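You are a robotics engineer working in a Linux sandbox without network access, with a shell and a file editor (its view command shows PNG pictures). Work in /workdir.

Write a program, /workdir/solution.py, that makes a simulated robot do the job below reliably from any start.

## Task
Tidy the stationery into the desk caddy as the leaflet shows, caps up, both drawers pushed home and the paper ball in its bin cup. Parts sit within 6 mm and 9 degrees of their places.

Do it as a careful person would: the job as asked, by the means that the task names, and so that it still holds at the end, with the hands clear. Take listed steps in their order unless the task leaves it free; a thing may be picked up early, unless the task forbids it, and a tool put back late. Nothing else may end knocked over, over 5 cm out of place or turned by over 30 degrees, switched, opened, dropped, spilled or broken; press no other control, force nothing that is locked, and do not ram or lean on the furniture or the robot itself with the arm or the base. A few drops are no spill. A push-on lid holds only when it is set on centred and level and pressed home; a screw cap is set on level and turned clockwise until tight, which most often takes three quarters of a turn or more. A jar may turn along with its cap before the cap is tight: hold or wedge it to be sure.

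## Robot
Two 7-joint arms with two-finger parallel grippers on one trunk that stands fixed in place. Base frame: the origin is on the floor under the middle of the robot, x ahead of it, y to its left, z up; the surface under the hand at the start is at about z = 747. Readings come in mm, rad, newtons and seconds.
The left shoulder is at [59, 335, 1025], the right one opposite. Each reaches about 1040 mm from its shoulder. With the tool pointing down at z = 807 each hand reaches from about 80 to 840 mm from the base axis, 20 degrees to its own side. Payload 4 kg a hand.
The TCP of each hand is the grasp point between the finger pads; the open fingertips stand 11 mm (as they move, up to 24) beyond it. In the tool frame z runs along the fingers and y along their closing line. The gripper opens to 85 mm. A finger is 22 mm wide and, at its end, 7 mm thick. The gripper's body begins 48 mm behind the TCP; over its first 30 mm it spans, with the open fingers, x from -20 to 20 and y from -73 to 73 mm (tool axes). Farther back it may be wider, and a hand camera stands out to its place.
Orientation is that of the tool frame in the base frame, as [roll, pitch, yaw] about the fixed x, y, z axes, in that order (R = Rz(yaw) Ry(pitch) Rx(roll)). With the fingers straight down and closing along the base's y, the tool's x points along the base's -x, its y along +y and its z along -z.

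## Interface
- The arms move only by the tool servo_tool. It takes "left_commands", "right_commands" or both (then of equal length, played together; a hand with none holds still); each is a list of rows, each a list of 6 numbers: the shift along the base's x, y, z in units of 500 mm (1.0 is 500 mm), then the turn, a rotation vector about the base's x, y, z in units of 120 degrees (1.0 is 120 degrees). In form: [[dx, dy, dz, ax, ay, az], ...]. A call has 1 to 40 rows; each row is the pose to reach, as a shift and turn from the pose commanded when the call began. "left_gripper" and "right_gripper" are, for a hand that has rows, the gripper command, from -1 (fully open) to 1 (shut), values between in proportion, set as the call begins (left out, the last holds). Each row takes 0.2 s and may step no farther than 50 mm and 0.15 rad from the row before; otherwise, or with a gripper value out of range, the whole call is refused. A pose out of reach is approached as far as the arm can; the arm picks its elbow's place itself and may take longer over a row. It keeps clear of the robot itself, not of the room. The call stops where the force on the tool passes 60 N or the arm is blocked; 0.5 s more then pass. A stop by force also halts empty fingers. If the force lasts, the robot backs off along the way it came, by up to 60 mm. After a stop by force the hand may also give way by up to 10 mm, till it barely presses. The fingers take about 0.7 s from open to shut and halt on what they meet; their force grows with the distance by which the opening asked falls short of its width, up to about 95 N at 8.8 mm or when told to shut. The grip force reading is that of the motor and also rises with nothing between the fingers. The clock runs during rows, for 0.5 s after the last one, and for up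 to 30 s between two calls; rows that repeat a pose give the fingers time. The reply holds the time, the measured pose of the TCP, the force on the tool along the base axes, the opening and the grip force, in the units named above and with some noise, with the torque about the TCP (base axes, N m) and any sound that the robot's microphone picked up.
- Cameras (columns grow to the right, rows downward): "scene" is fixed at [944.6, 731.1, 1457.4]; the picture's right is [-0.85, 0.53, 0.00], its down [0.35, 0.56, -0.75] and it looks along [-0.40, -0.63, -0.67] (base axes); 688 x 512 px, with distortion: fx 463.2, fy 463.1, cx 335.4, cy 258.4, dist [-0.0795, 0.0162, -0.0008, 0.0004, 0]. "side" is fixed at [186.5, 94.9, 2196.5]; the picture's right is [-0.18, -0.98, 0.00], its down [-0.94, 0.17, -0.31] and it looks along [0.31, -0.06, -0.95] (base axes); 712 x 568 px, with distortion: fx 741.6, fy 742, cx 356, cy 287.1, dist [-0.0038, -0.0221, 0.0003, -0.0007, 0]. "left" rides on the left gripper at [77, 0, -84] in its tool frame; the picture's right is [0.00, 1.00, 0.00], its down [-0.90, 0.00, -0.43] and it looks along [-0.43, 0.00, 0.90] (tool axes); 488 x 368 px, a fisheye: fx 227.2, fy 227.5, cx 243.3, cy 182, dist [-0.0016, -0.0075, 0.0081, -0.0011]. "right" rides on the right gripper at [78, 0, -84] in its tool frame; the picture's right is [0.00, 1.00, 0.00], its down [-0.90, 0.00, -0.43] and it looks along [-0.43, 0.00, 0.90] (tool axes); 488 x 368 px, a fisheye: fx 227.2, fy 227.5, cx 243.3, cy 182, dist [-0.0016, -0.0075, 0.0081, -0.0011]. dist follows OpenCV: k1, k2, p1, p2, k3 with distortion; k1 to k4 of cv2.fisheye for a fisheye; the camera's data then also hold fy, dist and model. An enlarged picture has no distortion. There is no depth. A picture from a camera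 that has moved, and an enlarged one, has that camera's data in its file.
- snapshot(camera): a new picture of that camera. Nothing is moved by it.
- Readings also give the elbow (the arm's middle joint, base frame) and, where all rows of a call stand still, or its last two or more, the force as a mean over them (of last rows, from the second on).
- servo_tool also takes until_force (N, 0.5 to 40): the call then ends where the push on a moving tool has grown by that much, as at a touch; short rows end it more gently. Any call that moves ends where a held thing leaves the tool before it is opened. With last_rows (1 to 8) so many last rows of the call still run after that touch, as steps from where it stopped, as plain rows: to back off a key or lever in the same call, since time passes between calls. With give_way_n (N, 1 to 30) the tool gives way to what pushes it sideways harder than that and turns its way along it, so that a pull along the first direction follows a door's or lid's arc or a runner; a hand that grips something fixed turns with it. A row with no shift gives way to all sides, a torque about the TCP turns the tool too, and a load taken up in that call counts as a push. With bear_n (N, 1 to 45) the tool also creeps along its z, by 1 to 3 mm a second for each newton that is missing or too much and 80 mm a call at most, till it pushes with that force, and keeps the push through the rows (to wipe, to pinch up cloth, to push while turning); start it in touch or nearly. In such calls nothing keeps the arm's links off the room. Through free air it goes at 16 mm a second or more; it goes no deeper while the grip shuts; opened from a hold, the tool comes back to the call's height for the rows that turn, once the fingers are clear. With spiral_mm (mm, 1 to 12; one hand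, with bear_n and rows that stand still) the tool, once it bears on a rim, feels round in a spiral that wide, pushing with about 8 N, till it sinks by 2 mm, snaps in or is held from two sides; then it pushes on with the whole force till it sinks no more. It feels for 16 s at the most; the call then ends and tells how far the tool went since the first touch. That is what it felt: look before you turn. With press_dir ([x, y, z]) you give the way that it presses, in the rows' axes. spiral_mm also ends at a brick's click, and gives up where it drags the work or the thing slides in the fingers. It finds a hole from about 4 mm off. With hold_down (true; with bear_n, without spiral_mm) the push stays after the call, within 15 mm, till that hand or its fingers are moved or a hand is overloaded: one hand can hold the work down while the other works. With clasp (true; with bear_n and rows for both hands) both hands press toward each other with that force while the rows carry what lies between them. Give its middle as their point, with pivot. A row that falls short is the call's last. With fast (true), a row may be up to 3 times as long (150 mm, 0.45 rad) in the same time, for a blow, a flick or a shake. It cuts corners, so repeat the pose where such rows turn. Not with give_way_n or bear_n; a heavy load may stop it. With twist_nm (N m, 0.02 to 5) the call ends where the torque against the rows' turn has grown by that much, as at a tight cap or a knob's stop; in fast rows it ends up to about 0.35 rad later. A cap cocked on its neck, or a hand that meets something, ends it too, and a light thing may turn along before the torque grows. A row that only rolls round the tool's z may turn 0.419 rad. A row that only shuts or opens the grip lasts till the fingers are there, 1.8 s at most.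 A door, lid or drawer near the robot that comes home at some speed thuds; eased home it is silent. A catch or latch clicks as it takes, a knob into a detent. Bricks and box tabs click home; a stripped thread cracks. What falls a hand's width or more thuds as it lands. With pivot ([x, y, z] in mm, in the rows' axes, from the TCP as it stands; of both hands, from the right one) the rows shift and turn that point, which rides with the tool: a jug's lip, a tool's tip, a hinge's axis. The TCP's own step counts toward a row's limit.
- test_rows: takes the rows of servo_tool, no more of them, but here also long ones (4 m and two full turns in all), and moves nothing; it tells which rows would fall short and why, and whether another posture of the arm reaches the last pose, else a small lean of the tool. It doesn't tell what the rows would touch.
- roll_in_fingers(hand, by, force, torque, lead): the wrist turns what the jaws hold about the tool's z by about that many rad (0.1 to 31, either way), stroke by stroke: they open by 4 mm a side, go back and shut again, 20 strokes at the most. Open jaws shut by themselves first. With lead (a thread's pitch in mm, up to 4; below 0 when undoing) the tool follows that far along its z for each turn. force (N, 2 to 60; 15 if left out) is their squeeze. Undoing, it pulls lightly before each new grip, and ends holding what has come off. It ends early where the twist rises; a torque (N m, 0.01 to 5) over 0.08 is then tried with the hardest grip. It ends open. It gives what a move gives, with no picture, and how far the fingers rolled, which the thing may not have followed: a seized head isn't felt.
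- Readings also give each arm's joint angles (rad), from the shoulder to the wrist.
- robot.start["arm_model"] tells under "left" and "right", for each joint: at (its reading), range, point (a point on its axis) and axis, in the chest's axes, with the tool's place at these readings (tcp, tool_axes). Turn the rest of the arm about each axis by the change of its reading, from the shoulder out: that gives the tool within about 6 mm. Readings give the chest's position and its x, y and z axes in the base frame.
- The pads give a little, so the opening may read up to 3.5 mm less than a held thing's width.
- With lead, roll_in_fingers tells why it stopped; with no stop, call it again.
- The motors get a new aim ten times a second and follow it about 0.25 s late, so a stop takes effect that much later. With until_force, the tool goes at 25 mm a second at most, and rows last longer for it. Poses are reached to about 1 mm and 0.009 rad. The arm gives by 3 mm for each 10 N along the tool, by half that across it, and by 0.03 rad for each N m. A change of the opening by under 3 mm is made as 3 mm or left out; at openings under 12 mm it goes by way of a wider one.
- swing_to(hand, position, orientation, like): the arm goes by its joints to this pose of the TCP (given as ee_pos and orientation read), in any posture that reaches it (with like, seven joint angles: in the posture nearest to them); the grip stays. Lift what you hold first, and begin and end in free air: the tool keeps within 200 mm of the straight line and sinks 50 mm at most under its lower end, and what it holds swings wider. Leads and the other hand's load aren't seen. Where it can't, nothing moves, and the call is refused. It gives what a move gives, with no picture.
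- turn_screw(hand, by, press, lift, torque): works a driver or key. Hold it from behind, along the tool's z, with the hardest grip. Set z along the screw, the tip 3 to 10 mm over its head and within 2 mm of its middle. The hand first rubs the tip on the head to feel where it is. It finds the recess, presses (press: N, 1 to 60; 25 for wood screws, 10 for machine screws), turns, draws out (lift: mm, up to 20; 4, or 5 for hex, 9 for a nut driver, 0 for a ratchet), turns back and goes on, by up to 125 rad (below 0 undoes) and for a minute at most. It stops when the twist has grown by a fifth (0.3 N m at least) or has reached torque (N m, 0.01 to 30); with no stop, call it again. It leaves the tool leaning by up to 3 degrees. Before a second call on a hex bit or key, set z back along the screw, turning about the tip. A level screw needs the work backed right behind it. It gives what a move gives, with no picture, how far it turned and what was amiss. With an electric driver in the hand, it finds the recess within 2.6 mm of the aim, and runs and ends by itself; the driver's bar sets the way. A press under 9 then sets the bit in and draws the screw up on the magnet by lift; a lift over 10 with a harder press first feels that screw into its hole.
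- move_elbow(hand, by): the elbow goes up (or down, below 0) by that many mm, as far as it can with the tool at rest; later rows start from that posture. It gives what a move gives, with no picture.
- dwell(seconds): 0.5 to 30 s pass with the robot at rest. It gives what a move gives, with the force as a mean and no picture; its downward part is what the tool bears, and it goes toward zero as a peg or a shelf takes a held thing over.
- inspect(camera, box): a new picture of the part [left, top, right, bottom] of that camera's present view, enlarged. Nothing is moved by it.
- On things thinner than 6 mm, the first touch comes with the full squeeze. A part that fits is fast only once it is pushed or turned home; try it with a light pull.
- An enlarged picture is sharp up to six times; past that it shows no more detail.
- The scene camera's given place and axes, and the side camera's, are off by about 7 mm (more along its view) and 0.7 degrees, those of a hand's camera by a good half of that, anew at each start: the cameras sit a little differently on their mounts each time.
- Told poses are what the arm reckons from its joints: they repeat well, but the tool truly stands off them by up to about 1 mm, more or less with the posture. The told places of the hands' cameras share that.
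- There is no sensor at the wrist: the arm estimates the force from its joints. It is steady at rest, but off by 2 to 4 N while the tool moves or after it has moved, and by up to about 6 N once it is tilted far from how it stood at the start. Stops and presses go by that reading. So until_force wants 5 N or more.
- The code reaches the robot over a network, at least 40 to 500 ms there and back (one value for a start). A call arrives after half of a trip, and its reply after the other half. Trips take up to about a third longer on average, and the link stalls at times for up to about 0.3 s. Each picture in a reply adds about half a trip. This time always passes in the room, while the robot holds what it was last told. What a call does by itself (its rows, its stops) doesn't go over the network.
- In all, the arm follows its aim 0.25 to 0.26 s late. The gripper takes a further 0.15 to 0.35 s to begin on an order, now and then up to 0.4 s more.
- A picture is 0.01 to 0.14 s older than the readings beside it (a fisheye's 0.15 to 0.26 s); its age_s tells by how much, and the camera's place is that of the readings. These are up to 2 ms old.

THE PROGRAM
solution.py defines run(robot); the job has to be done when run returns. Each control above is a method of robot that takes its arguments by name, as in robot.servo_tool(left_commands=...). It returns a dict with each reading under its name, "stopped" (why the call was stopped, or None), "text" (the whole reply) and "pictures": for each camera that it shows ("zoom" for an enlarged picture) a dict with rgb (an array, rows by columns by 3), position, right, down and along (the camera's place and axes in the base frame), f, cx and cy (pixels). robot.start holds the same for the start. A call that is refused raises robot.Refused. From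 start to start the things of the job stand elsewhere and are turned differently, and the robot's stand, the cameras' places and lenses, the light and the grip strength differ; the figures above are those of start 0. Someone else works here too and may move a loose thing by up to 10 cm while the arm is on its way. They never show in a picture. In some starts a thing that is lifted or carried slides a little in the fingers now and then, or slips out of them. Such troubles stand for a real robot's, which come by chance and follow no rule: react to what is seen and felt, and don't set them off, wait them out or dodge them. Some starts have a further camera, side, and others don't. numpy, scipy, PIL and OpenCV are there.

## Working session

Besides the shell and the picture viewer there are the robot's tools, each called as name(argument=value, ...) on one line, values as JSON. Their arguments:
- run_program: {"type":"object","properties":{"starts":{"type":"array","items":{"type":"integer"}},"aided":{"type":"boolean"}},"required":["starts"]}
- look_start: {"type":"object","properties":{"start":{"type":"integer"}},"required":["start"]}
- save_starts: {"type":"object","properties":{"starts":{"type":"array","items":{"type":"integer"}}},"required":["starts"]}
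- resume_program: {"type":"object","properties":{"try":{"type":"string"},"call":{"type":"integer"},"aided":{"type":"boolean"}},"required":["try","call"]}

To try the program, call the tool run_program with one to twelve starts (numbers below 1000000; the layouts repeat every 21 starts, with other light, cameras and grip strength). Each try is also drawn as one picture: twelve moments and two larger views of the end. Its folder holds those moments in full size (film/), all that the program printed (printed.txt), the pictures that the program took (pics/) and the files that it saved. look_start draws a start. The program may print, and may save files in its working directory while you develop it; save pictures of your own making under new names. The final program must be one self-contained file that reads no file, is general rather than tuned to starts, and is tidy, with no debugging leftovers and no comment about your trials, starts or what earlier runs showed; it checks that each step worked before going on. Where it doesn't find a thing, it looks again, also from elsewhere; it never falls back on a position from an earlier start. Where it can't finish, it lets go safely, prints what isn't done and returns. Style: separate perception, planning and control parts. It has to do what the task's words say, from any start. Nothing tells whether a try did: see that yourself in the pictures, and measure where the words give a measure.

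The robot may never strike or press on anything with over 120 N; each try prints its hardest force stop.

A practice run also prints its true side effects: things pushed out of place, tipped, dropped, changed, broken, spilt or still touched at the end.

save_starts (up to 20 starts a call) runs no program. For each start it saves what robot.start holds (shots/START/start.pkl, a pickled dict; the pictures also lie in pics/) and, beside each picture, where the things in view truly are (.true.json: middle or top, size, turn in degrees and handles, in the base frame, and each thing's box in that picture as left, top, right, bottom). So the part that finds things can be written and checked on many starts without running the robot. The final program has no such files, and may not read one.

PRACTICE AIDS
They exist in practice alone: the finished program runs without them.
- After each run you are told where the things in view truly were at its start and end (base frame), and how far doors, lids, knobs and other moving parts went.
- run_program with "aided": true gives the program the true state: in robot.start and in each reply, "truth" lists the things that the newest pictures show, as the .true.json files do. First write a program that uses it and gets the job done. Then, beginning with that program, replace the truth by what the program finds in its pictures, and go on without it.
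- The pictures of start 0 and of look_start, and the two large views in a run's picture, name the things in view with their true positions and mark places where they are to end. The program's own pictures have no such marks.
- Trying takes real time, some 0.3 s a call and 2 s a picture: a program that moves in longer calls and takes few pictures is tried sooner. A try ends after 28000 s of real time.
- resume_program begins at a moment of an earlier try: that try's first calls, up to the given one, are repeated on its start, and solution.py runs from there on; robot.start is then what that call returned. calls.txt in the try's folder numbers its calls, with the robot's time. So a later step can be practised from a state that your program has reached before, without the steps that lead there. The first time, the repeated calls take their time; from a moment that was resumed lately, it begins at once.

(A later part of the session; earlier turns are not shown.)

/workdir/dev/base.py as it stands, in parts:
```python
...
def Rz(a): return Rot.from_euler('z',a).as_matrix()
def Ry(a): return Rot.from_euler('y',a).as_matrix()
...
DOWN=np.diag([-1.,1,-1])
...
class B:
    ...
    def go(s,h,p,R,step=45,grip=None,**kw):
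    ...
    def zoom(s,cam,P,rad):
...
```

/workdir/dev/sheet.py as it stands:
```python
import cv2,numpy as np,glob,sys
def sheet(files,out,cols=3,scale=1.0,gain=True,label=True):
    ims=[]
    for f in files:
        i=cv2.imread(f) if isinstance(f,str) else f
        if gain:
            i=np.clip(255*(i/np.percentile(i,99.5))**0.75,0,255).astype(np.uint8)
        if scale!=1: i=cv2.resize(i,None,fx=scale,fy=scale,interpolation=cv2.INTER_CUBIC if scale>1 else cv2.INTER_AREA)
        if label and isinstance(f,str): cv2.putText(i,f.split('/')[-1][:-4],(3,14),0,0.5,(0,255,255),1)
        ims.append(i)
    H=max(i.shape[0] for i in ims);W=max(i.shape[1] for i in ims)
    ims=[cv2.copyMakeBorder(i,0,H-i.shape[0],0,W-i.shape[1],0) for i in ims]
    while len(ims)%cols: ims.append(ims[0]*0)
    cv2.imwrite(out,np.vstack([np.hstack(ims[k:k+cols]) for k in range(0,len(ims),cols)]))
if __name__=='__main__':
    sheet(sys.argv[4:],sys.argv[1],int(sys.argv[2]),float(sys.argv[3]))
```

View /workdir/my/a.png

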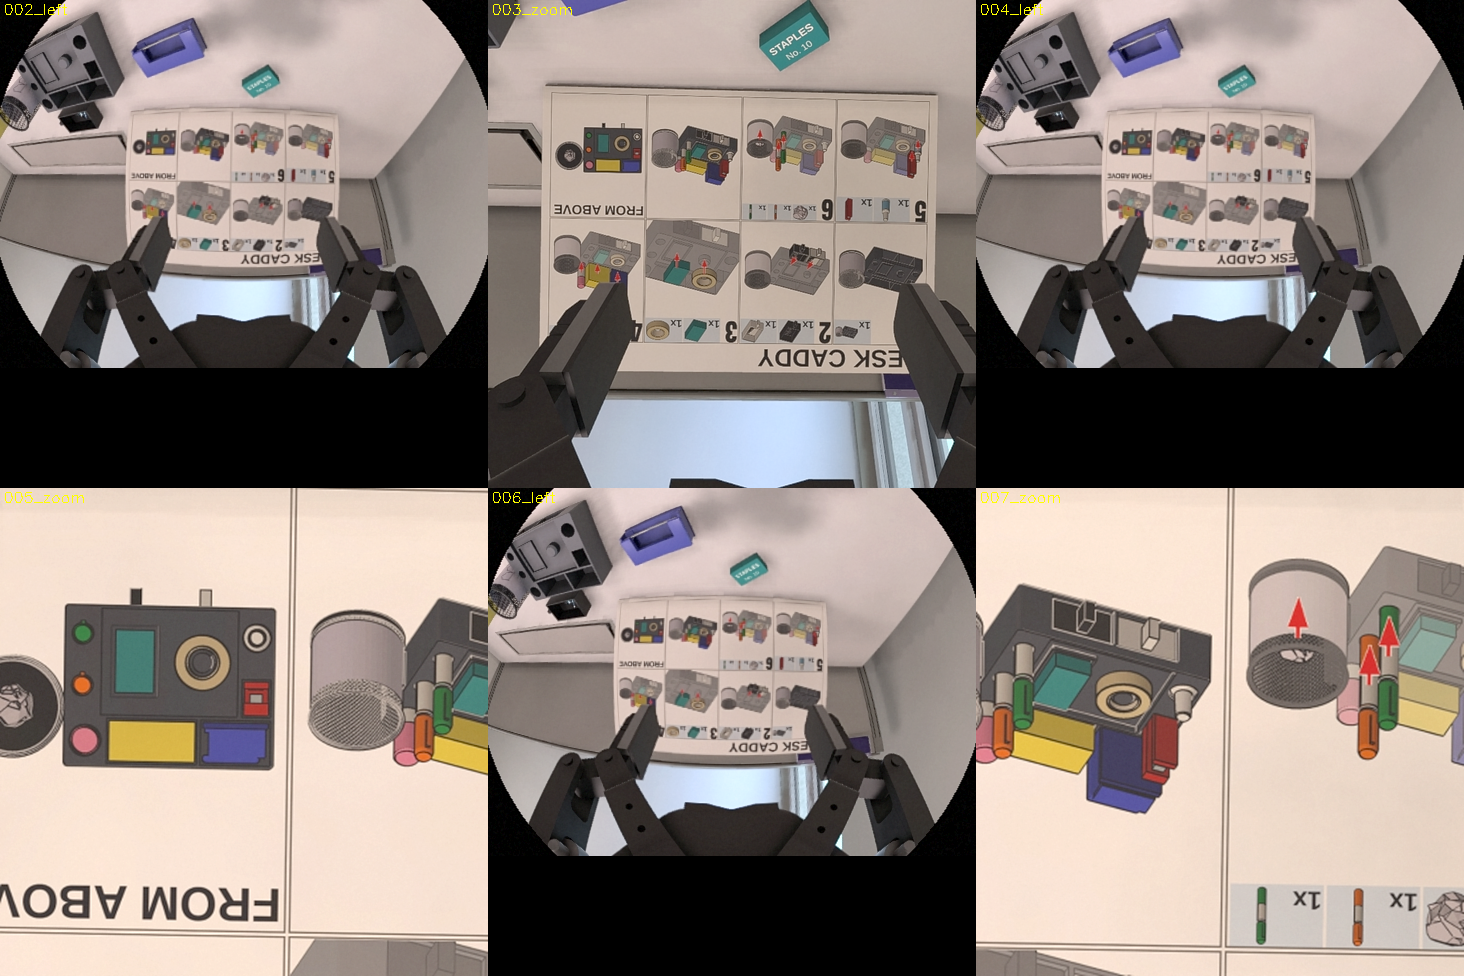

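```bash
cd /workdir; cat dev/base.py - > solution.py <<'E'
def run(robot):
    b=B(robot)
    T=robot.start['truth']
    c=[t for t in T if t['name']=='desk caddy'][0]
    b.go('right',[450,-400,1100],DOWN)
    r=b.go('left',[600,280,1100],Ry(-0.6)@DOWN)
    r=robot.snapshot(camera='left')
    L=[t for t in r['truth'] if 'leaflet' in t['name']][0]
    print(L)
    P=np.array(L['centre']);a=np.radians(L['yaw'])
    ex=np.array([np.cos(a),np.sin(a),0]); ey=np.array([-np.sin(a),np.cos(a),0])
    r=b.go('left',P-ey*230+ex*80+[0,0,170],Rz(a+np.pi/2)@Ry(-0.55)@DOWN)
    b.zoom('left',P+ex*150-ey*45-[0,0,75],55)
    b.zoom('left',P+ex*50-ey*45-[0,0,75],55)
    b.zoom('left',P,170)
E
```

```text
(no output)
```

run_program(starts=[0,2,3,4,5,6,7,8,9,10,11,12], aided=true)

```text
start 0: the program ran to its end; ended at 11 s after 10 calls; force stops 0; side effects: none; picture: runs/006_start0/film.png
truly, at the start (base frame, mm): desk caddy middle [715.0, -39.0, 794.0], turned -82.0 degrees; pocket punch middle [471.0, 182.0, 764.0], turned -16.0 degrees; pocket stapler middle [440.0, 316.0, 761.0], turned 23.0 degrees; memo block middle [831.0, 6.0, 782.0], turned -30.0 degrees; paste stick middle [737.0, -209.0, 793.0], turned -130.0 degrees; correction fluid middle [587.0, 103.0, 782.0], turned -170.0 degrees; board marker middle [554.0, -330.0, 756.0], turned -68.0 degrees; board marker middle [591.0, -395.0, 756.0], turned 109.0 degrees; sticky tape middle [514.0, 67.0, 755.0], turned 173.0 degrees; staple box middle [640.0, 423.0, 757.0], turned -152.0 degrees; clip drawer middle [684.0, 238.0, 764.0], turned 42.0 degrees; clip drawer middle [519.0, -55.0, 764.0], turned -141.0 degrees; paper ball middle [671.0, -244.0, 763.0], turned -83.0 degrees;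 desk caddy leaflet middle [850.0, 360.0, 884.0], turned -79.0 degrees
truly, at the end (base frame, mm): desk caddy middle [715.0, -39.0, 794.0], turned -82.0 degrees; pocket punch middle [471.0, 182.0, 764.0], turned -16.0 degrees; pocket stapler middle [440.0, 316.0, 761.0], turned 23.0 degrees; memo block middle [831.0, 6.0, 782.0], turned -30.0 degrees; paste stick middle [737.0, -209.0, 793.0], turned -130.0 degrees; correction fluid middle [587.0, 103.0, 782.0], turned -170.0 degrees; board marker middle [554.0, -330.0, 756.0], turned -68.0 degrees; board marker middle [591.0, -395.0, 756.0], turned 109.0 degrees; sticky tape middle [514.0, 67.0, 755.0], turned 173.0 degrees; staple box middle [640.0, 423.0, 757.0], turned -152.0 degrees; clip drawer middle [684.0, 238.0, 764.0], turned 42.0 degrees; clip drawer middle [519.0, -55.0, 764.0], turned -141.0 degrees; paper ball middle [671.0, -244.0, 763.0], turned -83.0 degrees; desk caddy leaflet middle [850.0, 360.0, 884.0], turned -79.0 degrees
go right [ 450 -400 1100] err [-0.2  0.1  0.1] [ 0.002 -0.003  0.002] None rt 0.9 []
go left [ 600  280 1100] err [-0.3  0.9  0. ] [-0.003 -0.    -0.001] None rt 1.0 []
{'name': 'desk caddy leaflet', 'centre': [850.0, 360.0, 884.0], 'size': [432.0, 198.0, 273.0], 'yaw': -79.0, 'tilt': 0, 'foot_top_z': [747.0, 1020.0]}
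go left [ 639.  238. 1054.] err [ 0.5 -1.1 -0.1] [0.001 0.    0.001] None rt 0.8 []
zoom [np.float64(162.9831931893), np.float64(110.67972647761667), np.float64(243.7608057827222), np.float64(171.59399171200062)] 5.55 times; it has an f, cx and cy of its own 0.7
zoom [np.float64(218.5820861577585), np.float64(109.95951046623028), np.float64(300.32288859004774), np.float64(171.60011557910414)] 5.65 times; it has an f, cx and cy of its own 0.6
zoom [np.float64(160.90808689879043), np.float64(94.31109120754441), np.float64(415.09891955992316), np.float64(285.9959814110216)] 1.47 times; it has an f, cx and cy of its own 0.7

start 2: the program crashed; ended at 4 s after 3 calls; force stops 0; side effects: none; picture: runs/006_start2/film.png
truly, at the start (base frame, mm): desk caddy middle [753.0, -181.0, 795.0], turned -103.0 degrees; pocket punch middle [628.0, 209.0, 764.0], turned -156.0 degrees; pocket stapler middle [584.0, 365.0, 761.0], turned 3.0 degrees; memo block middle [716.0, -446.0, 783.0], turned 165.0 degrees; paste stick middle [672.0, -510.0, 794.0], turned 72.0 degrees; correction fluid middle [643.0, -81.0, 783.0], turned 139.0 degrees; board marker middle [480.0, -284.0, 756.0], turned -121.0 degrees; board marker middle [458.0, -448.0, 756.0], turned 67.0 degrees; sticky tape middle [821.0, 99.0, 754.0], turned 161.0 degrees; staple box middle [778.0, 325.0, 756.0], turned 155.0 degrees; clip drawer middle [513.0, 71.0, 764.0], turned -11.0 degrees; clip drawer middle [478.0, -146.0, 764.0], turned -89.0 degrees; paper ball middle [653.0, -360.0, 763.0], turned -135.0 degrees
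truly, at the end (base frame, mm): desk caddy middle [753.0, -181.0, 795.0], turned -103.0 degrees; pocket punch middle [628.0, 209.0, 764.0], turned -156.0 degrees; pocket stapler middle [584.0, 365.0, 761.0], turned 3.0 degrees; memo block middle [716.0, -446.0, 783.0], turned 165.0 degrees; paste stick middle [672.0, -510.0, 794.0], turned 72.0 degrees; correction fluid middle [643.0, -81.0, 783.0], turned 139.0 degrees; board marker middle [480.0, -284.0, 756.0], turned -121.0 degrees; board marker middle [458.0, -448.0, 756.0], turned 67.0 degrees; sticky tape middle [821.0, 99.0, 754.0], turned 161.0 degrees; staple box middle [778.0, 325.0, 756.0], turned 155.0 degrees; clip drawer middle [513.0, 71.0, 764.0], turned -11.0 degrees; clip drawer middle [478.0, -146.0, 764.0], turned -89.0 degrees; paper ball middle [653.0, -360.0, 763.0], turned -135.0 degrees
go right [ 450 -400 1100] err [-0.3 -0.8  0.1] [-0.    -0.     0.002] None rt 0.7 []
go left [ 600  280 1100] err [0.2 0.8 0.1] [-0.001  0.001  0.001] None rt 1.1 []
Traceback (most recent call last):
  File "solution.py", line 51, in run
    L=[t for t in r['truth'] if 'leaflet' in t['name']][0]
      ~~~~~~~~~~~~~~~~~~~~~~~~~~~~~~~~~~~~~~~~~~~~~~~~~^^^
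IndexError: list index out of range

start 3: the program crashed; ended at 4 s after 3 calls; force stops 0; side effects: none; picture: runs/006_start3/film.png
truly, at the start (base frame, mm): desk caddy middle [705.0, -52.0, 791.0], turned -98.0 degrees; pocket punch middle [717.0, 239.0, 759.0], turned 12.0 degrees; pocket stapler middle [646.0, 425.0, 756.0], turned 158.0 degrees; memo block middle [717.0, -343.0, 779.0], turned -114.0 degrees; paste stick middle [762.0, -264.0, 790.0], turned 64.0 degrees; correction fluid middle [872.0, -24.0, 778.0], turned -55.0 degrees; board marker middle [560.0, -331.0, 751.0], turned -95.0 degrees; board marker middle [621.0, -423.0, 751.0], turned 68.0 degrees; sticky tape middle [598.0, 153.0, 749.0], turned 65.0 degrees; staple box middle [526.0, 417.0, 751.0], turned 10.0 degrees; clip drawer middle [517.0, 17.0, 759.0], turned -19.0 degrees; clip drawer middle [530.0, -143.0, 759.0], turned -106.0 degrees; paper ball middle [521.0, -237.0, 758.0], turned -131.0 degrees
truly, at the end (base frame, mm): desk caddy middle [705.0, -52.0, 791.0], turned -98.0 degrees; pocket punch middle [717.0, 239.0, 759.0], turned 12.0 degrees; pocket stapler middle [646.0, 425.0, 756.0], turned 158.0 degrees; memo block middle [717.0, -343.0, 779.0], turned -114.0 degrees; paste stick middle [762.0, -264.0, 790.0], turned 64.0 degrees; correction fluid middle [872.0, -24.0, 778.0], turned -55.0 degrees; board marker middle [560.0, -331.0, 751.0], turned -95.0 degrees; board marker middle [621.0, -423.0, 751.0], turned 68.0 degrees; sticky tape middle [598.0, 153.0, 749.0], turned 65.0 degrees; staple box middle [526.0, 417.0, 751.0], turned 10.0 degrees; clip drawer middle [517.0, 17.0, 759.0], turned -19.0 degrees; clip drawer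 middle [530.0, -143.0, 759.0], turned -106.0 degrees; paper ball middle [521.0, -237.0, 758.0], turned -131.0 degrees
go right [ 450 -400 1100] err [0. 0. 0.] [ 0.002 -0.002  0.001] None rt 0.7 []
go left [ 600  280 1100] err [0.1 0.4 0.8] [ 0.003  0.003 -0.002] None rt 1.0 []
Traceback (most recent call last):
  File "solution.py", line 51, in run
    L=[t for t in r['truth'] if 'leaflet' in t['name']][0]
      ~~~~~~~~~~~~~~~~~~~~~~~~~~~~~~~~~~~~~~~~~~~~~~~~~^^^
IndexError: list index out of range

start 4: the program crashed; ended at 5 s after 3 calls; force stops 0; side effects: none; picture: runs/006_start4/film.png
truly, at the start (base frame, mm): desk caddy middle [706.0, -232.0, 798.0], turned -105.0 degrees; pocket punch middle [513.0, -242.0, 767.0], turned 30.0 degrees; pocket stapler middle [663.0, 41.0, 764.0], turned -154.0 degrees; memo block middle [662.0, -542.0, 786.0], turned 80.0 degrees; paste stick middle [549.0, -406.0, 796.0], turned -88.0 degrees; correction fluid middle [751.0, -418.0, 785.0], turned -14.0 degrees; board marker middle [467.0, -485.0, 759.0], turned -104.0 degrees; board marker middle [582.0, -606.0, 759.0], turned 72.0 degrees; sticky tape middle [837.0, 145.0, 757.0], turned -1.0 degrees; staple box middle [768.0, 60.0, 759.0], turned 111.0 degrees; clip drawer middle [569.0, -136.0, 767.0], turned 87.0 degrees; clip drawer middle [488.0, -377.0, 767.0], turned 172.0 degrees; paper ball middle [637.0, -416.0, 766.0], turned -78.0 degrees
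truly, at the end (base frame, mm): desk caddy middle [706.0, -232.0, 798.0], turned -105.0 degrees; pocket punch middle [513.0, -242.0, 767.0], turned 30.0 degrees; pocket stapler middle [663.0, 41.0, 764.0], turned -154.0 degrees; memo block middle [662.0, -542.0, 786.0], turned 80.0 degrees; paste stick middle [549.0, -406.0, 796.0], turned -88.0 degrees; correction fluid middle [751.0, -418.0, 785.0], turned -14.0 degrees; board marker middle [467.0, -485.0, 759.0], turned -104.0 degrees; board marker middle [582.0, -606.0, 759.0], turned 72.0 degrees; sticky tape middle [837.0, 145.0, 757.0], turned -1.0 degrees; staple box middle [768.0, 60.0, 759.0], turned 111.0 degrees; clip drawer middle [569.0, -136.0, 767.0], turned 87.0 degrees; clip drawer middle [488.0, -377.0, 767.0], turned 172.0 degrees; paper ball middle [637.0, -416.0, 766.0], turned -78.0 degrees
go right [ 450 -400 1100] err [ 0.  -0.2 -0.3] [-0.002  0.    -0.001] None rt 0.8 []
go left [ 600  280 1100] err [ 0.5 -0.5 -0.4] [-0.003 -0.    -0.001] None rt 1.4 []
Traceback (most recent call last):
  File "solution.py", line 51, in run
    L=[t for t in r['truth'] if 'leaflet' in t['name']][0]
      ~~~~~~~~~~~~~~~~~~~~~~~~~~~~~~~~~~~~~~~~~~~~~~~~~^^^
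IndexError: list index out of range

start 5: the program crashed; ended at 4 s after 3 calls; force stops 0; side effects: none; picture: runs/006_start5/film.png
truly, at the start (base frame, mm): desk caddy middle [717.0, -254.0, 803.0], turned 7.0 degrees; pocket punch middle [532.0, 214.0, 771.0], turned 115.0 degrees; pocket stapler middle [768.0, 295.0, 768.0], turned -160.0 degrees; memo block middle [776.0, -593.0, 791.0], turned -44.0 degrees; paste stick middle [707.0, -399.0, 801.0], turned -91.0 degrees; correction fluid middle [798.0, -40.0, 790.0], turned 67.0 degrees; board marker middle [454.0, -406.0, 763.0], turned -121.0 degrees; board marker middle [527.0, -570.0, 763.0], turned 79.0 degrees; sticky tape middle [621.0, 82.0, 761.0], turned 14.0 degrees; staple box middle [667.0, 159.0, 763.0], turned -158.0 degrees; clip drawer middle [678.0, -59.0, 771.0], turned 48.0 degrees; clip drawer middle [522.0, -57.0, 771.0], turned -11.0 degrees; paper ball middle [655.0, -394.0, 770.0], turned -103.0 degrees
truly, at the end (base frame, mm): desk caddy middle [717.0, -254.0, 803.0], turned 7.0 degrees; pocket punch middle [532.0, 214.0, 771.0], turned 115.0 degrees; pocket stapler middle [768.0, 295.0, 768.0], turned -160.0 degrees; memo block middle [776.0, -593.0, 791.0], turned -44.0 degrees; paste stick middle [707.0, -399.0, 801.0], turned -91.0 degrees; correction fluid middle [798.0, -40.0, 790.0], turned 67.0 degrees; board marker middle [454.0, -406.0, 763.0], turned -121.0 degrees; board marker middle [527.0, -570.0, 763.0], turned 79.0 degrees; sticky tape middle [621.0, 82.0, 761.0], turned 14.0 degrees; staple box middle [667.0, 159.0, 763.0], turned -158.0 degrees; clip drawer middle [678.0, -59.0, 771.0], turned 48.0 degrees; clip drawer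 middle [522.0, -57.0, 771.0], turned -11.0 degrees; paper ball middle [655.0, -394.0, 770.0], turned -103.0 degrees
go right [ 450 -400 1100] err [ 0.3  0.2 -0.1] [-0.002  0.    -0.001] None rt 0.7 []
go left [ 600  280 1100] err [0.  0.6 0.2] [-0.     0.003 -0.004] None rt 1.2 []
Traceback (most recent call last):
  File "solution.py", line 51, in run
    L=[t for t in r['truth'] if 'leaflet' in t['name']][0]
      ~~~~~~~~~~~~~~~~~~~~~~~~~~~~~~~~~~~~~~~~~~~~~~~~~^^^
IndexError: list index out of range

start 6: the program ran to its end; ended at 9 s after 10 calls; force stops 0; side effects: none; picture: runs/006_start6/film.png
truly, at the start (base frame, mm): desk caddy middle [694.0, -152.0, 805.0], turned 93.0 degrees; pocket punch middle [458.0, 88.0, 775.0], turned -175.0 degrees; pocket stapler middle [681.0, 190.0, 773.0], turned 96.0 degrees; memo block middle [757.0, -419.0, 794.0], turned -46.0 degrees; paste stick middle [814.0, -138.0, 804.0], turned -130.0 degrees; correction fluid middle [567.0, 280.0, 793.0], turned 125.0 degrees; board marker middle [481.0, -338.0, 768.0], turned -121.0 degrees; board marker middle [630.0, -482.0, 768.0], turned 79.0 degrees; sticky tape middle [724.0, 54.0, 766.0], turned 28.0 degrees; staple box middle [586.0, 409.0, 768.0], turned -5.0 degrees; clip drawer middle [619.0, 47.0, 775.0], turned 100.0 degrees; clip drawer middle [552.0, -85.0, 775.0], turned -152.0 degrees; paper ball middle [578.0, -208.0, 774.0], turned -101.0 degrees
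truly, at the end (base frame, mm): desk caddy middle [694.0, -152.0, 805.0], turned 93.0 degrees; pocket punch middle [458.0, 88.0, 775.0], turned -175.0 degrees; pocket stapler middle [681.0, 190.0, 773.0], turned 96.0 degrees; memo block middle [757.0, -419.0, 794.0], turned -46.0 degrees; paste stick middle [814.0, -138.0, 804.0], turned -130.0 degrees; correction fluid middle [567.0, 280.0, 793.0], turned 125.0 degrees; board marker middle [481.0, -338.0, 768.0], turned -121.0 degrees; board marker middle [630.0, -482.0, 768.0], turned 79.0 degrees; sticky tape middle [724.0, 54.0, 766.0], turned 28.0 degrees; staple box middle [586.0, 409.0, 768.0], turned -5.0 degrees; clip drawer middle [619.0, 47.0, 775.0], turned 100.0 degrees; clip drawer middle [552.0, -85.0, 775.0], turned -152.0 degrees; paper ball middle [578.0, -208.0, 774.0], turned -101.0 degrees; desk caddy leaflet middle [860.0, 279.0, 885.0], turned -84.0 degrees
go right [ 450 -400 1100] err [-0.5  0.3 -0.2] [-0.    -0.002 -0.001] None rt 0.8 []
go left [ 600  280 1100] err [-0.5  0.4  0.7] [ 0.     0.001 -0.001] None rt 1.1 []
{'name': 'desk caddy leaflet', 'centre': [860.0, 279.0, 885.0], 'size': [400.0, 183.0, 253.0], 'yaw': -84.0, 'tilt': 0, 'foot_top_z': [759.0, 1011.0]}
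go left [ 640.  175. 1055.] err [ 0.6 -0.8 -0.9] [ 0.001 -0.002  0.   ] None rt 0.8 []
zoom [np.float64(163.6477148222905), np.float64(111.24463574141451), np.float64(244.55129792254573), np.float64(172.25389512849222)] 5.57 times; it has an f, cx and cy of its own 0.6
zoom [np.float64(219.2909348863202), np.float64(110.30718460884867), np.float64(301.16610126999103), np.float64(172.0491133571906)] 5.65 times; it has an f, cx and cy of its own 0.5
zoom [np.float64(161.45941498708282), np.float64(94.78767451929214), np.float64(416.09605868836195), np.float64(286.8087500973059)] 1.47 times; it has an f, cx and cy of its own 0.6

start 7: the program ran to its end; ended at 8 s after 10 calls; force stops 0; side effects: none; picture: runs/006_start7/film.png
truly, at the start (base frame, mm): desk caddy middle [655.0, -27.0, 790.0], turned -84.0 degrees; pocket punch middle [590.0, 467.0, 759.0], turned 127.0 degrees; pocket stapler middle [430.0, 311.0, 757.0], turned -146.0 degrees; memo block middle [689.0, -228.0, 778.0], turned 117.0 degrees; paste stick middle [777.0, -392.0, 788.0], turned 116.0 degrees; correction fluid middle [817.0, -21.0, 778.0], turned -6.0 degrees; board marker middle [552.0, -306.0, 752.0], turned -102.0 degrees; board marker middle [595.0, -377.0, 752.0], turned 100.0 degrees; sticky tape middle [722.0, 198.0, 750.0], turned -37.0 degrees; staple box middle [652.0, 317.0, 752.0], turned 159.0 degrees; clip drawer middle [607.0, 176.0, 759.0], turned -84.0 degrees; clip drawer middle [481.0, -116.0, 759.0], turned -142.0 degrees; paper ball middle [506.0, -218.0, 758.0], turned -82.0 degrees; desk caddy leaflet middle [900.0, 274.0, 870.0], turned -83.0 degrees
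truly, at the end (base frame, mm): desk caddy middle [655.0, -27.0, 790.0], turned -84.0 degrees; pocket punch middle [590.0, 467.0, 759.0], turned 127.0 degrees; pocket stapler middle [430.0, 311.0, 757.0], turned -146.0 degrees; memo block middle [689.0, -228.0, 778.0], turned 117.0 degrees; paste stick middle [777.0, -392.0, 788.0], turned 116.0 degrees; correction fluid middle [817.0, -21.0, 778.0], turned -6.0 degrees; board marker middle [552.0, -306.0, 752.0], turned -102.0 degrees; board marker middle [595.0, -377.0, 752.0], turned 100.0 degrees; sticky tape middle [722.0, 198.0, 750.0], turned -37.0 degrees; staple box middle [652.0, 317.0, 752.0], turned 159.0 degrees; clip drawer middle [607.0, 176.0, 759.0], turned -84.0 degrees; clip drawer middle [481.0, -116.0, 759.0], turned -142.0 degrees; paper ball middle [506.0, -218.0, 758.0], turned -82.0 degrees; desk caddy leaflet middle [900.0, 274.0, 870.0], turned -83.0 degrees
go right [ 450 -400 1100] err [-0.2  0.  -0.4] [ 0.002 -0.    -0.   ] None rt 0.7 []
go left [ 600  280 1100] err [ 0.1  0.8 -0.3] [-0.001  0.    -0.002] None rt 0.9 []
{'name': 'desk caddy leaflet', 'centre': [900.0, 274.0, 870.0], 'size': [402.0, 185.0, 254.0], 'yaw': -83.0, 'tilt': 0, 'foot_top_z': [743.0, 997.0]}
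go left [ 681.  167. 1040.] err [ 0.1 -0.8 -0.1] [0.003 0.004 0.   ] None rt 0.9 []
zoom [np.float64(163.51456856666877), np.float64(111.95527844023914), np.float64(244.1536625043574), np.float64(172.7650869834142)] 5.57 times; it has an f, cx and cy of its own 0.5
zoom [np.float64(218.97736213376095), np.float64(110.98337986555507), np.float64(300.55805060993146), np.float64(172.50324330660172)] 5.65 times; it has an f, cx and cy of its own 0.5
zoom [np.float64(161.47258906838093), np.float64(95.32984806749002), np.float64(415.29984763699713), np.float64(286.7405676438235)] 1.47 times; it has an f, cx and cy of its own 0.8

start 8: the program ran to its end; ended at 9 s after 10 calls; force stops 0; side effects: none; picture: runs/006_start8/film.png
truly, at the start (base frame, mm): desk caddy middle [651.0, 31.0, 795.0], turned 17.0 degrees; pocket punch middle [744.0, 348.0, 763.0], turned 93.0 degrees; pocket stapler middle [676.0, 241.0, 760.0], turned 109.0 degrees; memo block middle [465.0, -140.0, 783.0], turned 132.0 degrees; paste stick middle [680.0, -119.0, 794.0], turned -22.0 degrees; correction fluid middle [788.0, 179.0, 782.0], turned -76.0 degrees; board marker middle [591.0, -207.0, 754.0], turned -89.0 degrees; board marker middle [617.0, -298.0, 754.0], turned 96.0 degrees; sticky tape middle [680.0, 477.0, 753.0], turned 134.0 degrees; staple box middle [482.0, 378.0, 755.0], turned 38.0 degrees; clip drawer middle [567.0, 226.0, 762.0], turned -156.0 degrees; clip drawer middle [810.0, -156.0, 762.0], turned -64.0 degrees; paper ball middle [585.0, -133.0, 761.0], turned -77.0 degrees
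truly, at the end (base frame, mm): desk caddy middle [651.0, 31.0, 795.0], turned 17.0 degrees; pocket punch middle [744.0, 348.0, 763.0], turned 93.0 degrees; pocket stapler middle [676.0, 241.0, 760.0], turned 109.0 degrees; memo block middle [465.0, -140.0, 783.0], turned 132.0 degrees; paste stick middle [680.0, -119.0, 794.0], turned -22.0 degrees; correction fluid middle [788.0, 179.0, 782.0], turned -76.0 degrees; board marker middle [591.0, -207.0, 754.0], turned -89.0 degrees; board marker middle [617.0, -298.0, 754.0], turned 96.0 degrees; sticky tape middle [680.0, 477.0, 753.0], turned 134.0 degrees; staple box middle [482.0, 378.0, 755.0], turned 38.0 degrees; clip drawer middle [567.0, 226.0, 762.0], turned -156.0 degrees; clip drawer middle [810.0, -156.0, 762.0], turned -64.0 degrees; paper ball middle [585.0, -133.0, 761.0], turned -77.0 degrees; desk caddy leaflet middle [920.0, 354.0, 868.0], turned -77.0 degrees
go right [ 450 -400 1100] err [-0.3 -0.6  0.7] [0.    0.002 0.002] None rt 1.1 []
go left [ 600  280 1100] err [0.2 0.3 0.3] [0.    0.    0.001] None rt 0.9 []
{'name': 'desk caddy leaflet', 'centre': [920.0, 354.0, 868.0], 'size': [390.0, 179.0, 246.0], 'yaw': -77.0, 'tilt': 0, 'foot_top_z': [745.0, 991.0]}
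go left [ 714.  224. 1038.] err [0.2 0.2 0.1] [-0.001 -0.003 -0.   ] None rt 1.2 []
zoom [np.float64(163.69179583868808), np.float64(110.03752164156329), np.float64(244.35283838138187), np.float64(170.8638815917914)] 5.56 times; it has an f, cx and cy of its own 0.6
zoom [np.float64(219.19593064502487), np.float64(109.44038727294642), np.float64(300.9048468901615), np.float64(171.0569470643609)] 5.71 times; it has an f, cx and cy of its own 0.5
zoom [np.float64(161.39164726894296), np.float64(93.90028217207295), np.float64(415.5506034406533), np.float64(285.5611343671332)] 1.48 times; it has an f, cx and cy of its own 0.5

start 9: the program ran to its end; ended at 9 s after 10 calls; force stops 0; side effects: none; picture: runs/006_start9/film.png
truly, at the start (base frame, mm): desk caddy middle [625.0, -93.0, 799.0], turned 16.0 degrees; pocket punch middle [680.0, 227.0, 767.0], turned -4.0 degrees; pocket stapler middle [457.0, 324.0, 764.0], turned -140.0 degrees; memo block middle [878.0, -177.0, 787.0], turned -43.0 degrees; paste stick middle [773.0, -252.0, 798.0], turned 44.0 degrees; correction fluid middle [733.0, 93.0, 786.0], turned -1.0 degrees; board marker middle [686.0, -340.0, 759.0], turned -96.0 degrees; board marker middle [653.0, -443.0, 759.0], turned 115.0 degrees; sticky tape middle [676.0, 359.0, 757.0], turned 88.0 degrees; staple box middle [433.0, 198.0, 759.0], turned -53.0 degrees; clip drawer middle [622.0, 74.0, 767.0], turned -62.0 degrees; clip drawer middle [883.0, -477.0, 767.0], turned -51.0 degrees; paper ball middle [571.0, -272.0, 766.0], turned -90.0 degrees
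truly, at the end (base frame, mm): desk caddy middle [625.0, -93.0, 799.0], turned 16.0 degrees; pocket punch middle [680.0, 227.0, 767.0], turned -4.0 degrees; pocket stapler middle [457.0, 324.0, 764.0], turned -140.0 degrees; memo block middle [878.0, -177.0, 787.0], turned -43.0 degrees; paste stick middle [773.0, -252.0, 798.0], turned 44.0 degrees; correction fluid middle [733.0, 93.0, 786.0], turned -1.0 degrees; board marker middle [686.0, -340.0, 759.0], turned -96.0 degrees; board marker middle [653.0, -443.0, 759.0], turned 115.0 degrees; sticky tape middle [676.0, 359.0, 757.0], turned 88.0 degrees; staple box middle [433.0, 198.0, 759.0], turned -53.0 degrees; clip drawer middle [622.0, 74.0, 767.0], turned -62.0 degrees; clip drawer middle [883.0, -477.0, 767.0], turned -51.0 degrees; paper ball middle [571.0, -272.0, 766.0], turned -90.0 degrees; desk caddy leaflet middle [934.0, 291.0, 892.0], turned -81.0 degrees
go right [ 450 -400 1100] err [-0.4 -0.5 -0.1] [ 0.002 -0.001  0.   ] None rt 0.8 []
go left [ 600  280 1100] err [-0.2  0.6  0.2] [ 0.003  0.001 -0.002] None rt 1.1 []
{'name': 'desk caddy leaflet', 'centre': [934.0, 291.0, 892.0], 'size': [451.0, 207.0, 285.0], 'yaw': -81.0, 'tilt': 0, 'foot_top_z': [749.0, 1034.0]}
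go left [ 719.  176. 1062.] err [-0.  -0.3  0. ] [-0.001 -0.002 -0.   ] None rt 0.9 []
zoom [np.float64(163.44385681755045), np.float64(110.90170624804838), np.float64(244.13632915811598), np.float64(171.75176735732734)] 5.56 times; it has an f, cx and cy of its own 0.5
zoom [np.float64(218.96751045603594), np.float64(110.53312097534136), np.float64(300.70204757829333), np.float64(172.1690014281912)] 5.65 times; it has an f, cx and cy of its own 0.5
zoom [np.float64(161.1449024732749), np.float64(94.89370954313637), np.float64(415.3274870967872), np.float64(286.5723799149653)] 1.47 times; it has an f, cx and cy of its own 0.6

start 10: the program ran to its end; ended at 6 s after 10 calls; force stops 0; side effects: none; picture: runs/006_start10/film.png
truly, at the start (base frame, mm): desk caddy middle [730.0, -57.0, 807.0], turned 31.0 degrees; pocket punch middle [547.0, 263.0, 776.0], turned -10.0 degrees; pocket stapler middle [633.0, 459.0, 773.0], turned -72.0 degrees; memo block middle [865.0, -257.0, 795.0], turned -53.0 degrees; paste stick middle [552.0, -245.0, 806.0], turned 98.0 degrees; correction fluid middle [750.0, 190.0, 795.0], turned -24.0 degrees; board marker middle [680.0, -302.0, 768.0], turned -87.0 degrees; board marker middle [786.0, -351.0, 768.0], turned 101.0 degrees; sticky tape middle [483.0, 29.0, 766.0], turned 178.0 degrees; staple box middle [698.0, 293.0, 768.0], turned 100.0 degrees; clip drawer middle [635.0, 136.0, 776.0], turned -44.0 degrees; clip drawer middle [487.0, -163.0, 776.0], turned -6.0 degrees; paper ball middle [678.0, -239.0, 775.0], turned -48.0 degrees
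truly, at the end (base frame, mm): desk caddy middle [730.0, -57.0, 807.0], turned 31.0 degrees; pocket punch middle [547.0, 263.0, 776.0], turned -10.0 degrees; pocket stapler middle [633.0, 459.0, 773.0], turned -72.0 degrees; memo block middle [865.0, -257.0, 795.0], turned -53.0 degrees; paste stick middle [552.0, -245.0, 806.0], turned 98.0 degrees; correction fluid middle [750.0, 190.0, 795.0], turned -24.0 degrees; board marker middle [680.0, -302.0, 768.0], turned -87.0 degrees; board marker middle [786.0, -351.0, 768.0], turned 101.0 degrees; sticky tape middle [483.0, 29.0, 766.0], turned 178.0 degrees; staple box middle [698.0, 293.0, 768.0], turned 100.0 degrees; clip drawer middle [635.0, 136.0, 776.0], turned -44.0 degrees; clip drawer middle [487.0, -163.0, 776.0], turned -6.0 degrees; paper ball middle [678.0, -239.0, 775.0], turned -48.0 degrees; desk caddy leaflet middle [891.0, 324.0, 901.0], turned -78.0 degrees
go right [ 450 -400 1100] err [ 0.  -0.3  0. ] [ 0.002 -0.    -0.002] None rt 0.8 []
go left [ 600  280 1100] err [-0.2  0.5  0. ] [-0.001  0.002  0.005] None rt 1.0 []
{'name': 'desk caddy leaflet', 'centre': [891.0, 324.0, 901.0], 'size': [452.0, 207.0, 285.0], 'yaw': -78.0, 'tilt': 0, 'foot_top_z': [758.0, 1043.0]}
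go left [ 683.  198. 1071.] err [ 0.3 -0.3  0.2] [ 0.004 -0.002 -0.004] None rt 0.7 []
zoom [np.float64(163.49059230357165), np.float64(110.48323380744424), np.float64(244.23918222757283), np.float64(171.37561309439596)] 5.56 times; it has an f, cx and cy of its own 0.4
zoom [np.float64(219.08773938954766), np.float64(109.52563717665414), np.float64(300.85185365193297), np.float64(171.18382170238732)] 5.71 times; it has an f, cx and cy of its own 0.4
zoom [np.float64(161.56599602819796), np.float64(93.79051677584637), np.float64(415.8538620756588), np.float64(285.5485796968824)] 1.48 times; it has an f, cx and cy of its own 0.4

start 11: the program ran to its end; ended at 9 s after 10 calls; force stops 0; side effects: none; picture: runs/006_start11/film.png
truly, at the start (base frame, mm): desk caddy middle [543.0, 69.0, 806.0], turned -4.0 degrees; pocket punch middle [625.0, 465.0, 774.0], turned 104.0 degrees; pocket stapler middle [498.0, 388.0, 771.0], turned -40.0 degrees; memo block middle [759.0, -387.0, 794.0], turned 106.0 degrees; paste stick middle [758.0, -231.0, 805.0], turned 147.0 degrees; correction fluid middle [739.0, 166.0, 793.0], turned 92.0 degrees; board marker middle [583.0, -228.0, 766.0], turned -89.0 degrees; board marker middle [423.0, -296.0, 766.0], turned 94.0 degrees; sticky tape middle [462.0, 215.0, 765.0], turned -131.0 degrees; staple box middle [704.0, 345.0, 766.0], turned 140.0 degrees; clip drawer middle [598.0, 309.0, 774.0], turned -177.0 degrees; clip drawer middle [472.0, -111.0, 774.0], turned -152.0 degrees; paper ball middle [651.0, -134.0, 773.0], turned -117.0 degrees
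truly, at the end (base frame, mm): desk caddy middle [543.0, 69.0, 806.0], turned -4.0 degrees; pocket punch middle [625.0, 465.0, 774.0], turned 104.0 degrees; pocket stapler middle [498.0, 388.0, 771.0], turned -40.0 degrees; memo block middle [759.0, -387.0, 794.0], turned 106.0 degrees; paste stick middle [758.0, -231.0, 805.0], turned 147.0 degrees; correction fluid middle [739.0, 166.0, 793.0], turned 92.0 degrees; board marker middle [583.0, -228.0, 766.0], turned -89.0 degrees; board marker middle [423.0, -296.0, 766.0], turned 94.0 degrees; sticky tape middle [462.0, 215.0, 765.0], turned -131.0 degrees; staple box middle [704.0, 345.0, 766.0], turned 140.0 degrees; clip drawer middle [598.0, 309.0, 774.0], turned -177.0 degrees; clip drawer middle [472.0, -111.0, 774.0], turned -152.0 degrees; paper ball middle [651.0, -134.0, 773.0], turned -117.0 degrees; desk caddy leaflet middle [917.0, 324.0, 889.0], turned -93.0 degrees
go right [ 450 -400 1100] err [-0.1  0.1  0. ] [ 0.001 -0.001 -0.002] None rt 0.7 []
go left [ 600  280 1100] err [0.6 1.1 0.3] [0.001 0.001 0.001] None rt 1.0 []
{'name': 'desk caddy leaflet', 'centre': [917.0, 324.0, 889.0], 'size': [419.0, 192.0, 265.0], 'yaw': -93.0, 'tilt': 0, 'foot_top_z': [757.0, 1021.0]}
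go left [ 683.  256. 1059.] err [-0.  -1.  -0.6] [ 0.001 -0.005 -0.002] None rt 0.8 []
zoom [np.float64(163.74774975618035), np.float64(110.7916897824), np.float64(244.52332601689866), np.float64(171.70441942163018)] 5.56 times; it has an f, cx and cy of its own 0.7
zoom [np.float64(219.98832319139504), np.float64(111.32555007624211), np.float64(301.68487093081984), np.float64(172.9327827977756)] 5.65 times; it has an f, cx and cy of its own 0.6
zoom [np.float64(162.23520392919028), np.float64(95.74028997574435), np.float64(416.2365033823225), np.float64(287.28225349777847)] 1.47 times; it has an f, cx and cy of its own 0.7

start 12: the program ran to its end; ended at 11 s after 10 calls; force stops 0; side effects: none; picture: runs/006_start12/film.png
truly, at the start (base frame, mm): desk caddy middle [582.0, 106.0, 809.0], turned -79.0 degrees; pocket punch middle [664.0, 360.0, 777.0], turned 178.0 degrees; pocket stapler middle [562.0, 536.0, 774.0], turned -113.0 degrees; memo block middle [732.0, 137.0, 797.0], turned -5.0 degrees; paste stick middle [807.0, 4.0, 808.0], turned 170.0 degrees; correction fluid middle [653.0, 438.0, 796.0], turned -160.0 degrees; board marker middle [732.0, -129.0, 769.0], turned -52.0 degrees; board marker middle [655.0, -264.0, 769.0], turned 75.0 degrees; sticky tape middle [751.0, 246.0, 767.0], turned -42.0 degrees; staple box middle [375.0, 374.0, 769.0], turned 118.0 degrees; clip drawer middle [496.0, 331.0, 777.0], turned 154.0 degrees; clip drawer middle [527.0, -123.0, 777.0], turned 135.0 degrees; paper ball middle [729.0, -21.0, 776.0], turned -92.0 degrees
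truly, at the end (base frame, mm): desk caddy middle [582.0, 106.0, 809.0], turned -79.0 degrees; pocket punch middle [664.0, 360.0, 777.0], turned 178.0 degrees; pocket stapler middle [562.0, 536.0, 774.0], turned -113.0 degrees; memo block middle [732.0, 137.0, 797.0], turned -5.0 degrees; paste stick middle [807.0, 4.0, 808.0], turned 170.0 degrees; correction fluid middle [653.0, 438.0, 796.0], turned -160.0 degrees; board marker middle [732.0, -129.0, 769.0], turned -52.0 degrees; board marker middle [655.0, -264.0, 769.0], turned 75.0 degrees; sticky tape middle [751.0, 246.0, 767.0], turned -42.0 degrees; staple box middle [375.0, 374.0, 769.0], turned 118.0 degrees; clip drawer middle [496.0, 331.0, 777.0], turned 154.0 degrees; clip drawer middle [527.0, -123.0, 777.0], turned 135.0 degrees; paper ball middle [729.0, -21.0, 776.0], turned -92.0 degrees; desk caddy leaflet middle [888.0, 421.0, 887.0], turned -83.0 degrees
go right [ 450 -400 1100] err [-0.5 -0.1  0.4] [ 0.002 -0.    -0.002] None rt 1.2 []
go left [ 600  280 1100] err [-0.6 -0.2  0.1] [ 0.001  0.002 -0.001] None rt 0.9 []
{'name': 'desk caddy leaflet', 'centre': [888.0, 421.0, 887.0], 'size': [407.0, 187.0, 257.0], 'yaw': -83.0, 'tilt': 0, 'foot_top_z': [759.0, 1016.0]}
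go left [ 669.  314. 1057.] err [ 0.1  0.3 -0.2] [-0.001  0.001  0.001] None rt 0.7 []
zoom [np.float64(163.39241279413196), np.float64(110.58519475202023), np.float64(244.14177970675829), np.float64(171.4781599648204)] 5.56 times; it has an f, cx and cy of its own 0.8
zoom [np.float64(219.04660788277462), np.float64(109.76963213323491), np.float64(300.80792212475166), np.float64(171.4257051681684)] 5.71 times; it has an f, cx and cy of its own 0.6
zoom [np.float64(161.19219917549032), np.float64(94.21464355202829), np.float64(415.6191923380713), np.float64(286.0776220024992)] 1.47 times; it has an f, cx and cy of its own 0.7
```

```bash
cd /workdir; ls runs/006_start0/pics | tr '\n' ' '; python3 - <<'E'
import sys,glob,cv2; sys.path.insert(0,'dev')
from sheet import sheet
fs=[]
for s in (0,6,7,8,9,10,11,12):
    z=sorted(glob.glob(f'runs/006_start{s}/pics/*zoom.png'))
    fs+= [cv2.imread(z[0])[::-1,::-1].copy()]
sheet(fs,'my/a.png',4,0.8)
z=sorted(glob.glob(f'runs/006_start7/pics/*zoom.png'))
sheet([cv2.imread(f)[::-1,::-1].copy() for f in z[:2]],'my/b.png',2,1.8)
E
```

```text
000_left.json 000_left.png 000_right.json 000_right.png 000_scene.json 000_scene.png 000_side.json 000_side.png 003_left.json 003_left.png 006_left.json 006_left.png 007_zoom.json 007_zoom.png 008_left.json 008_left.png 009_zoom.json 009_zoom.png 010_left.json 010_left.png 011_zoom.json 011_zoom.png 
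```

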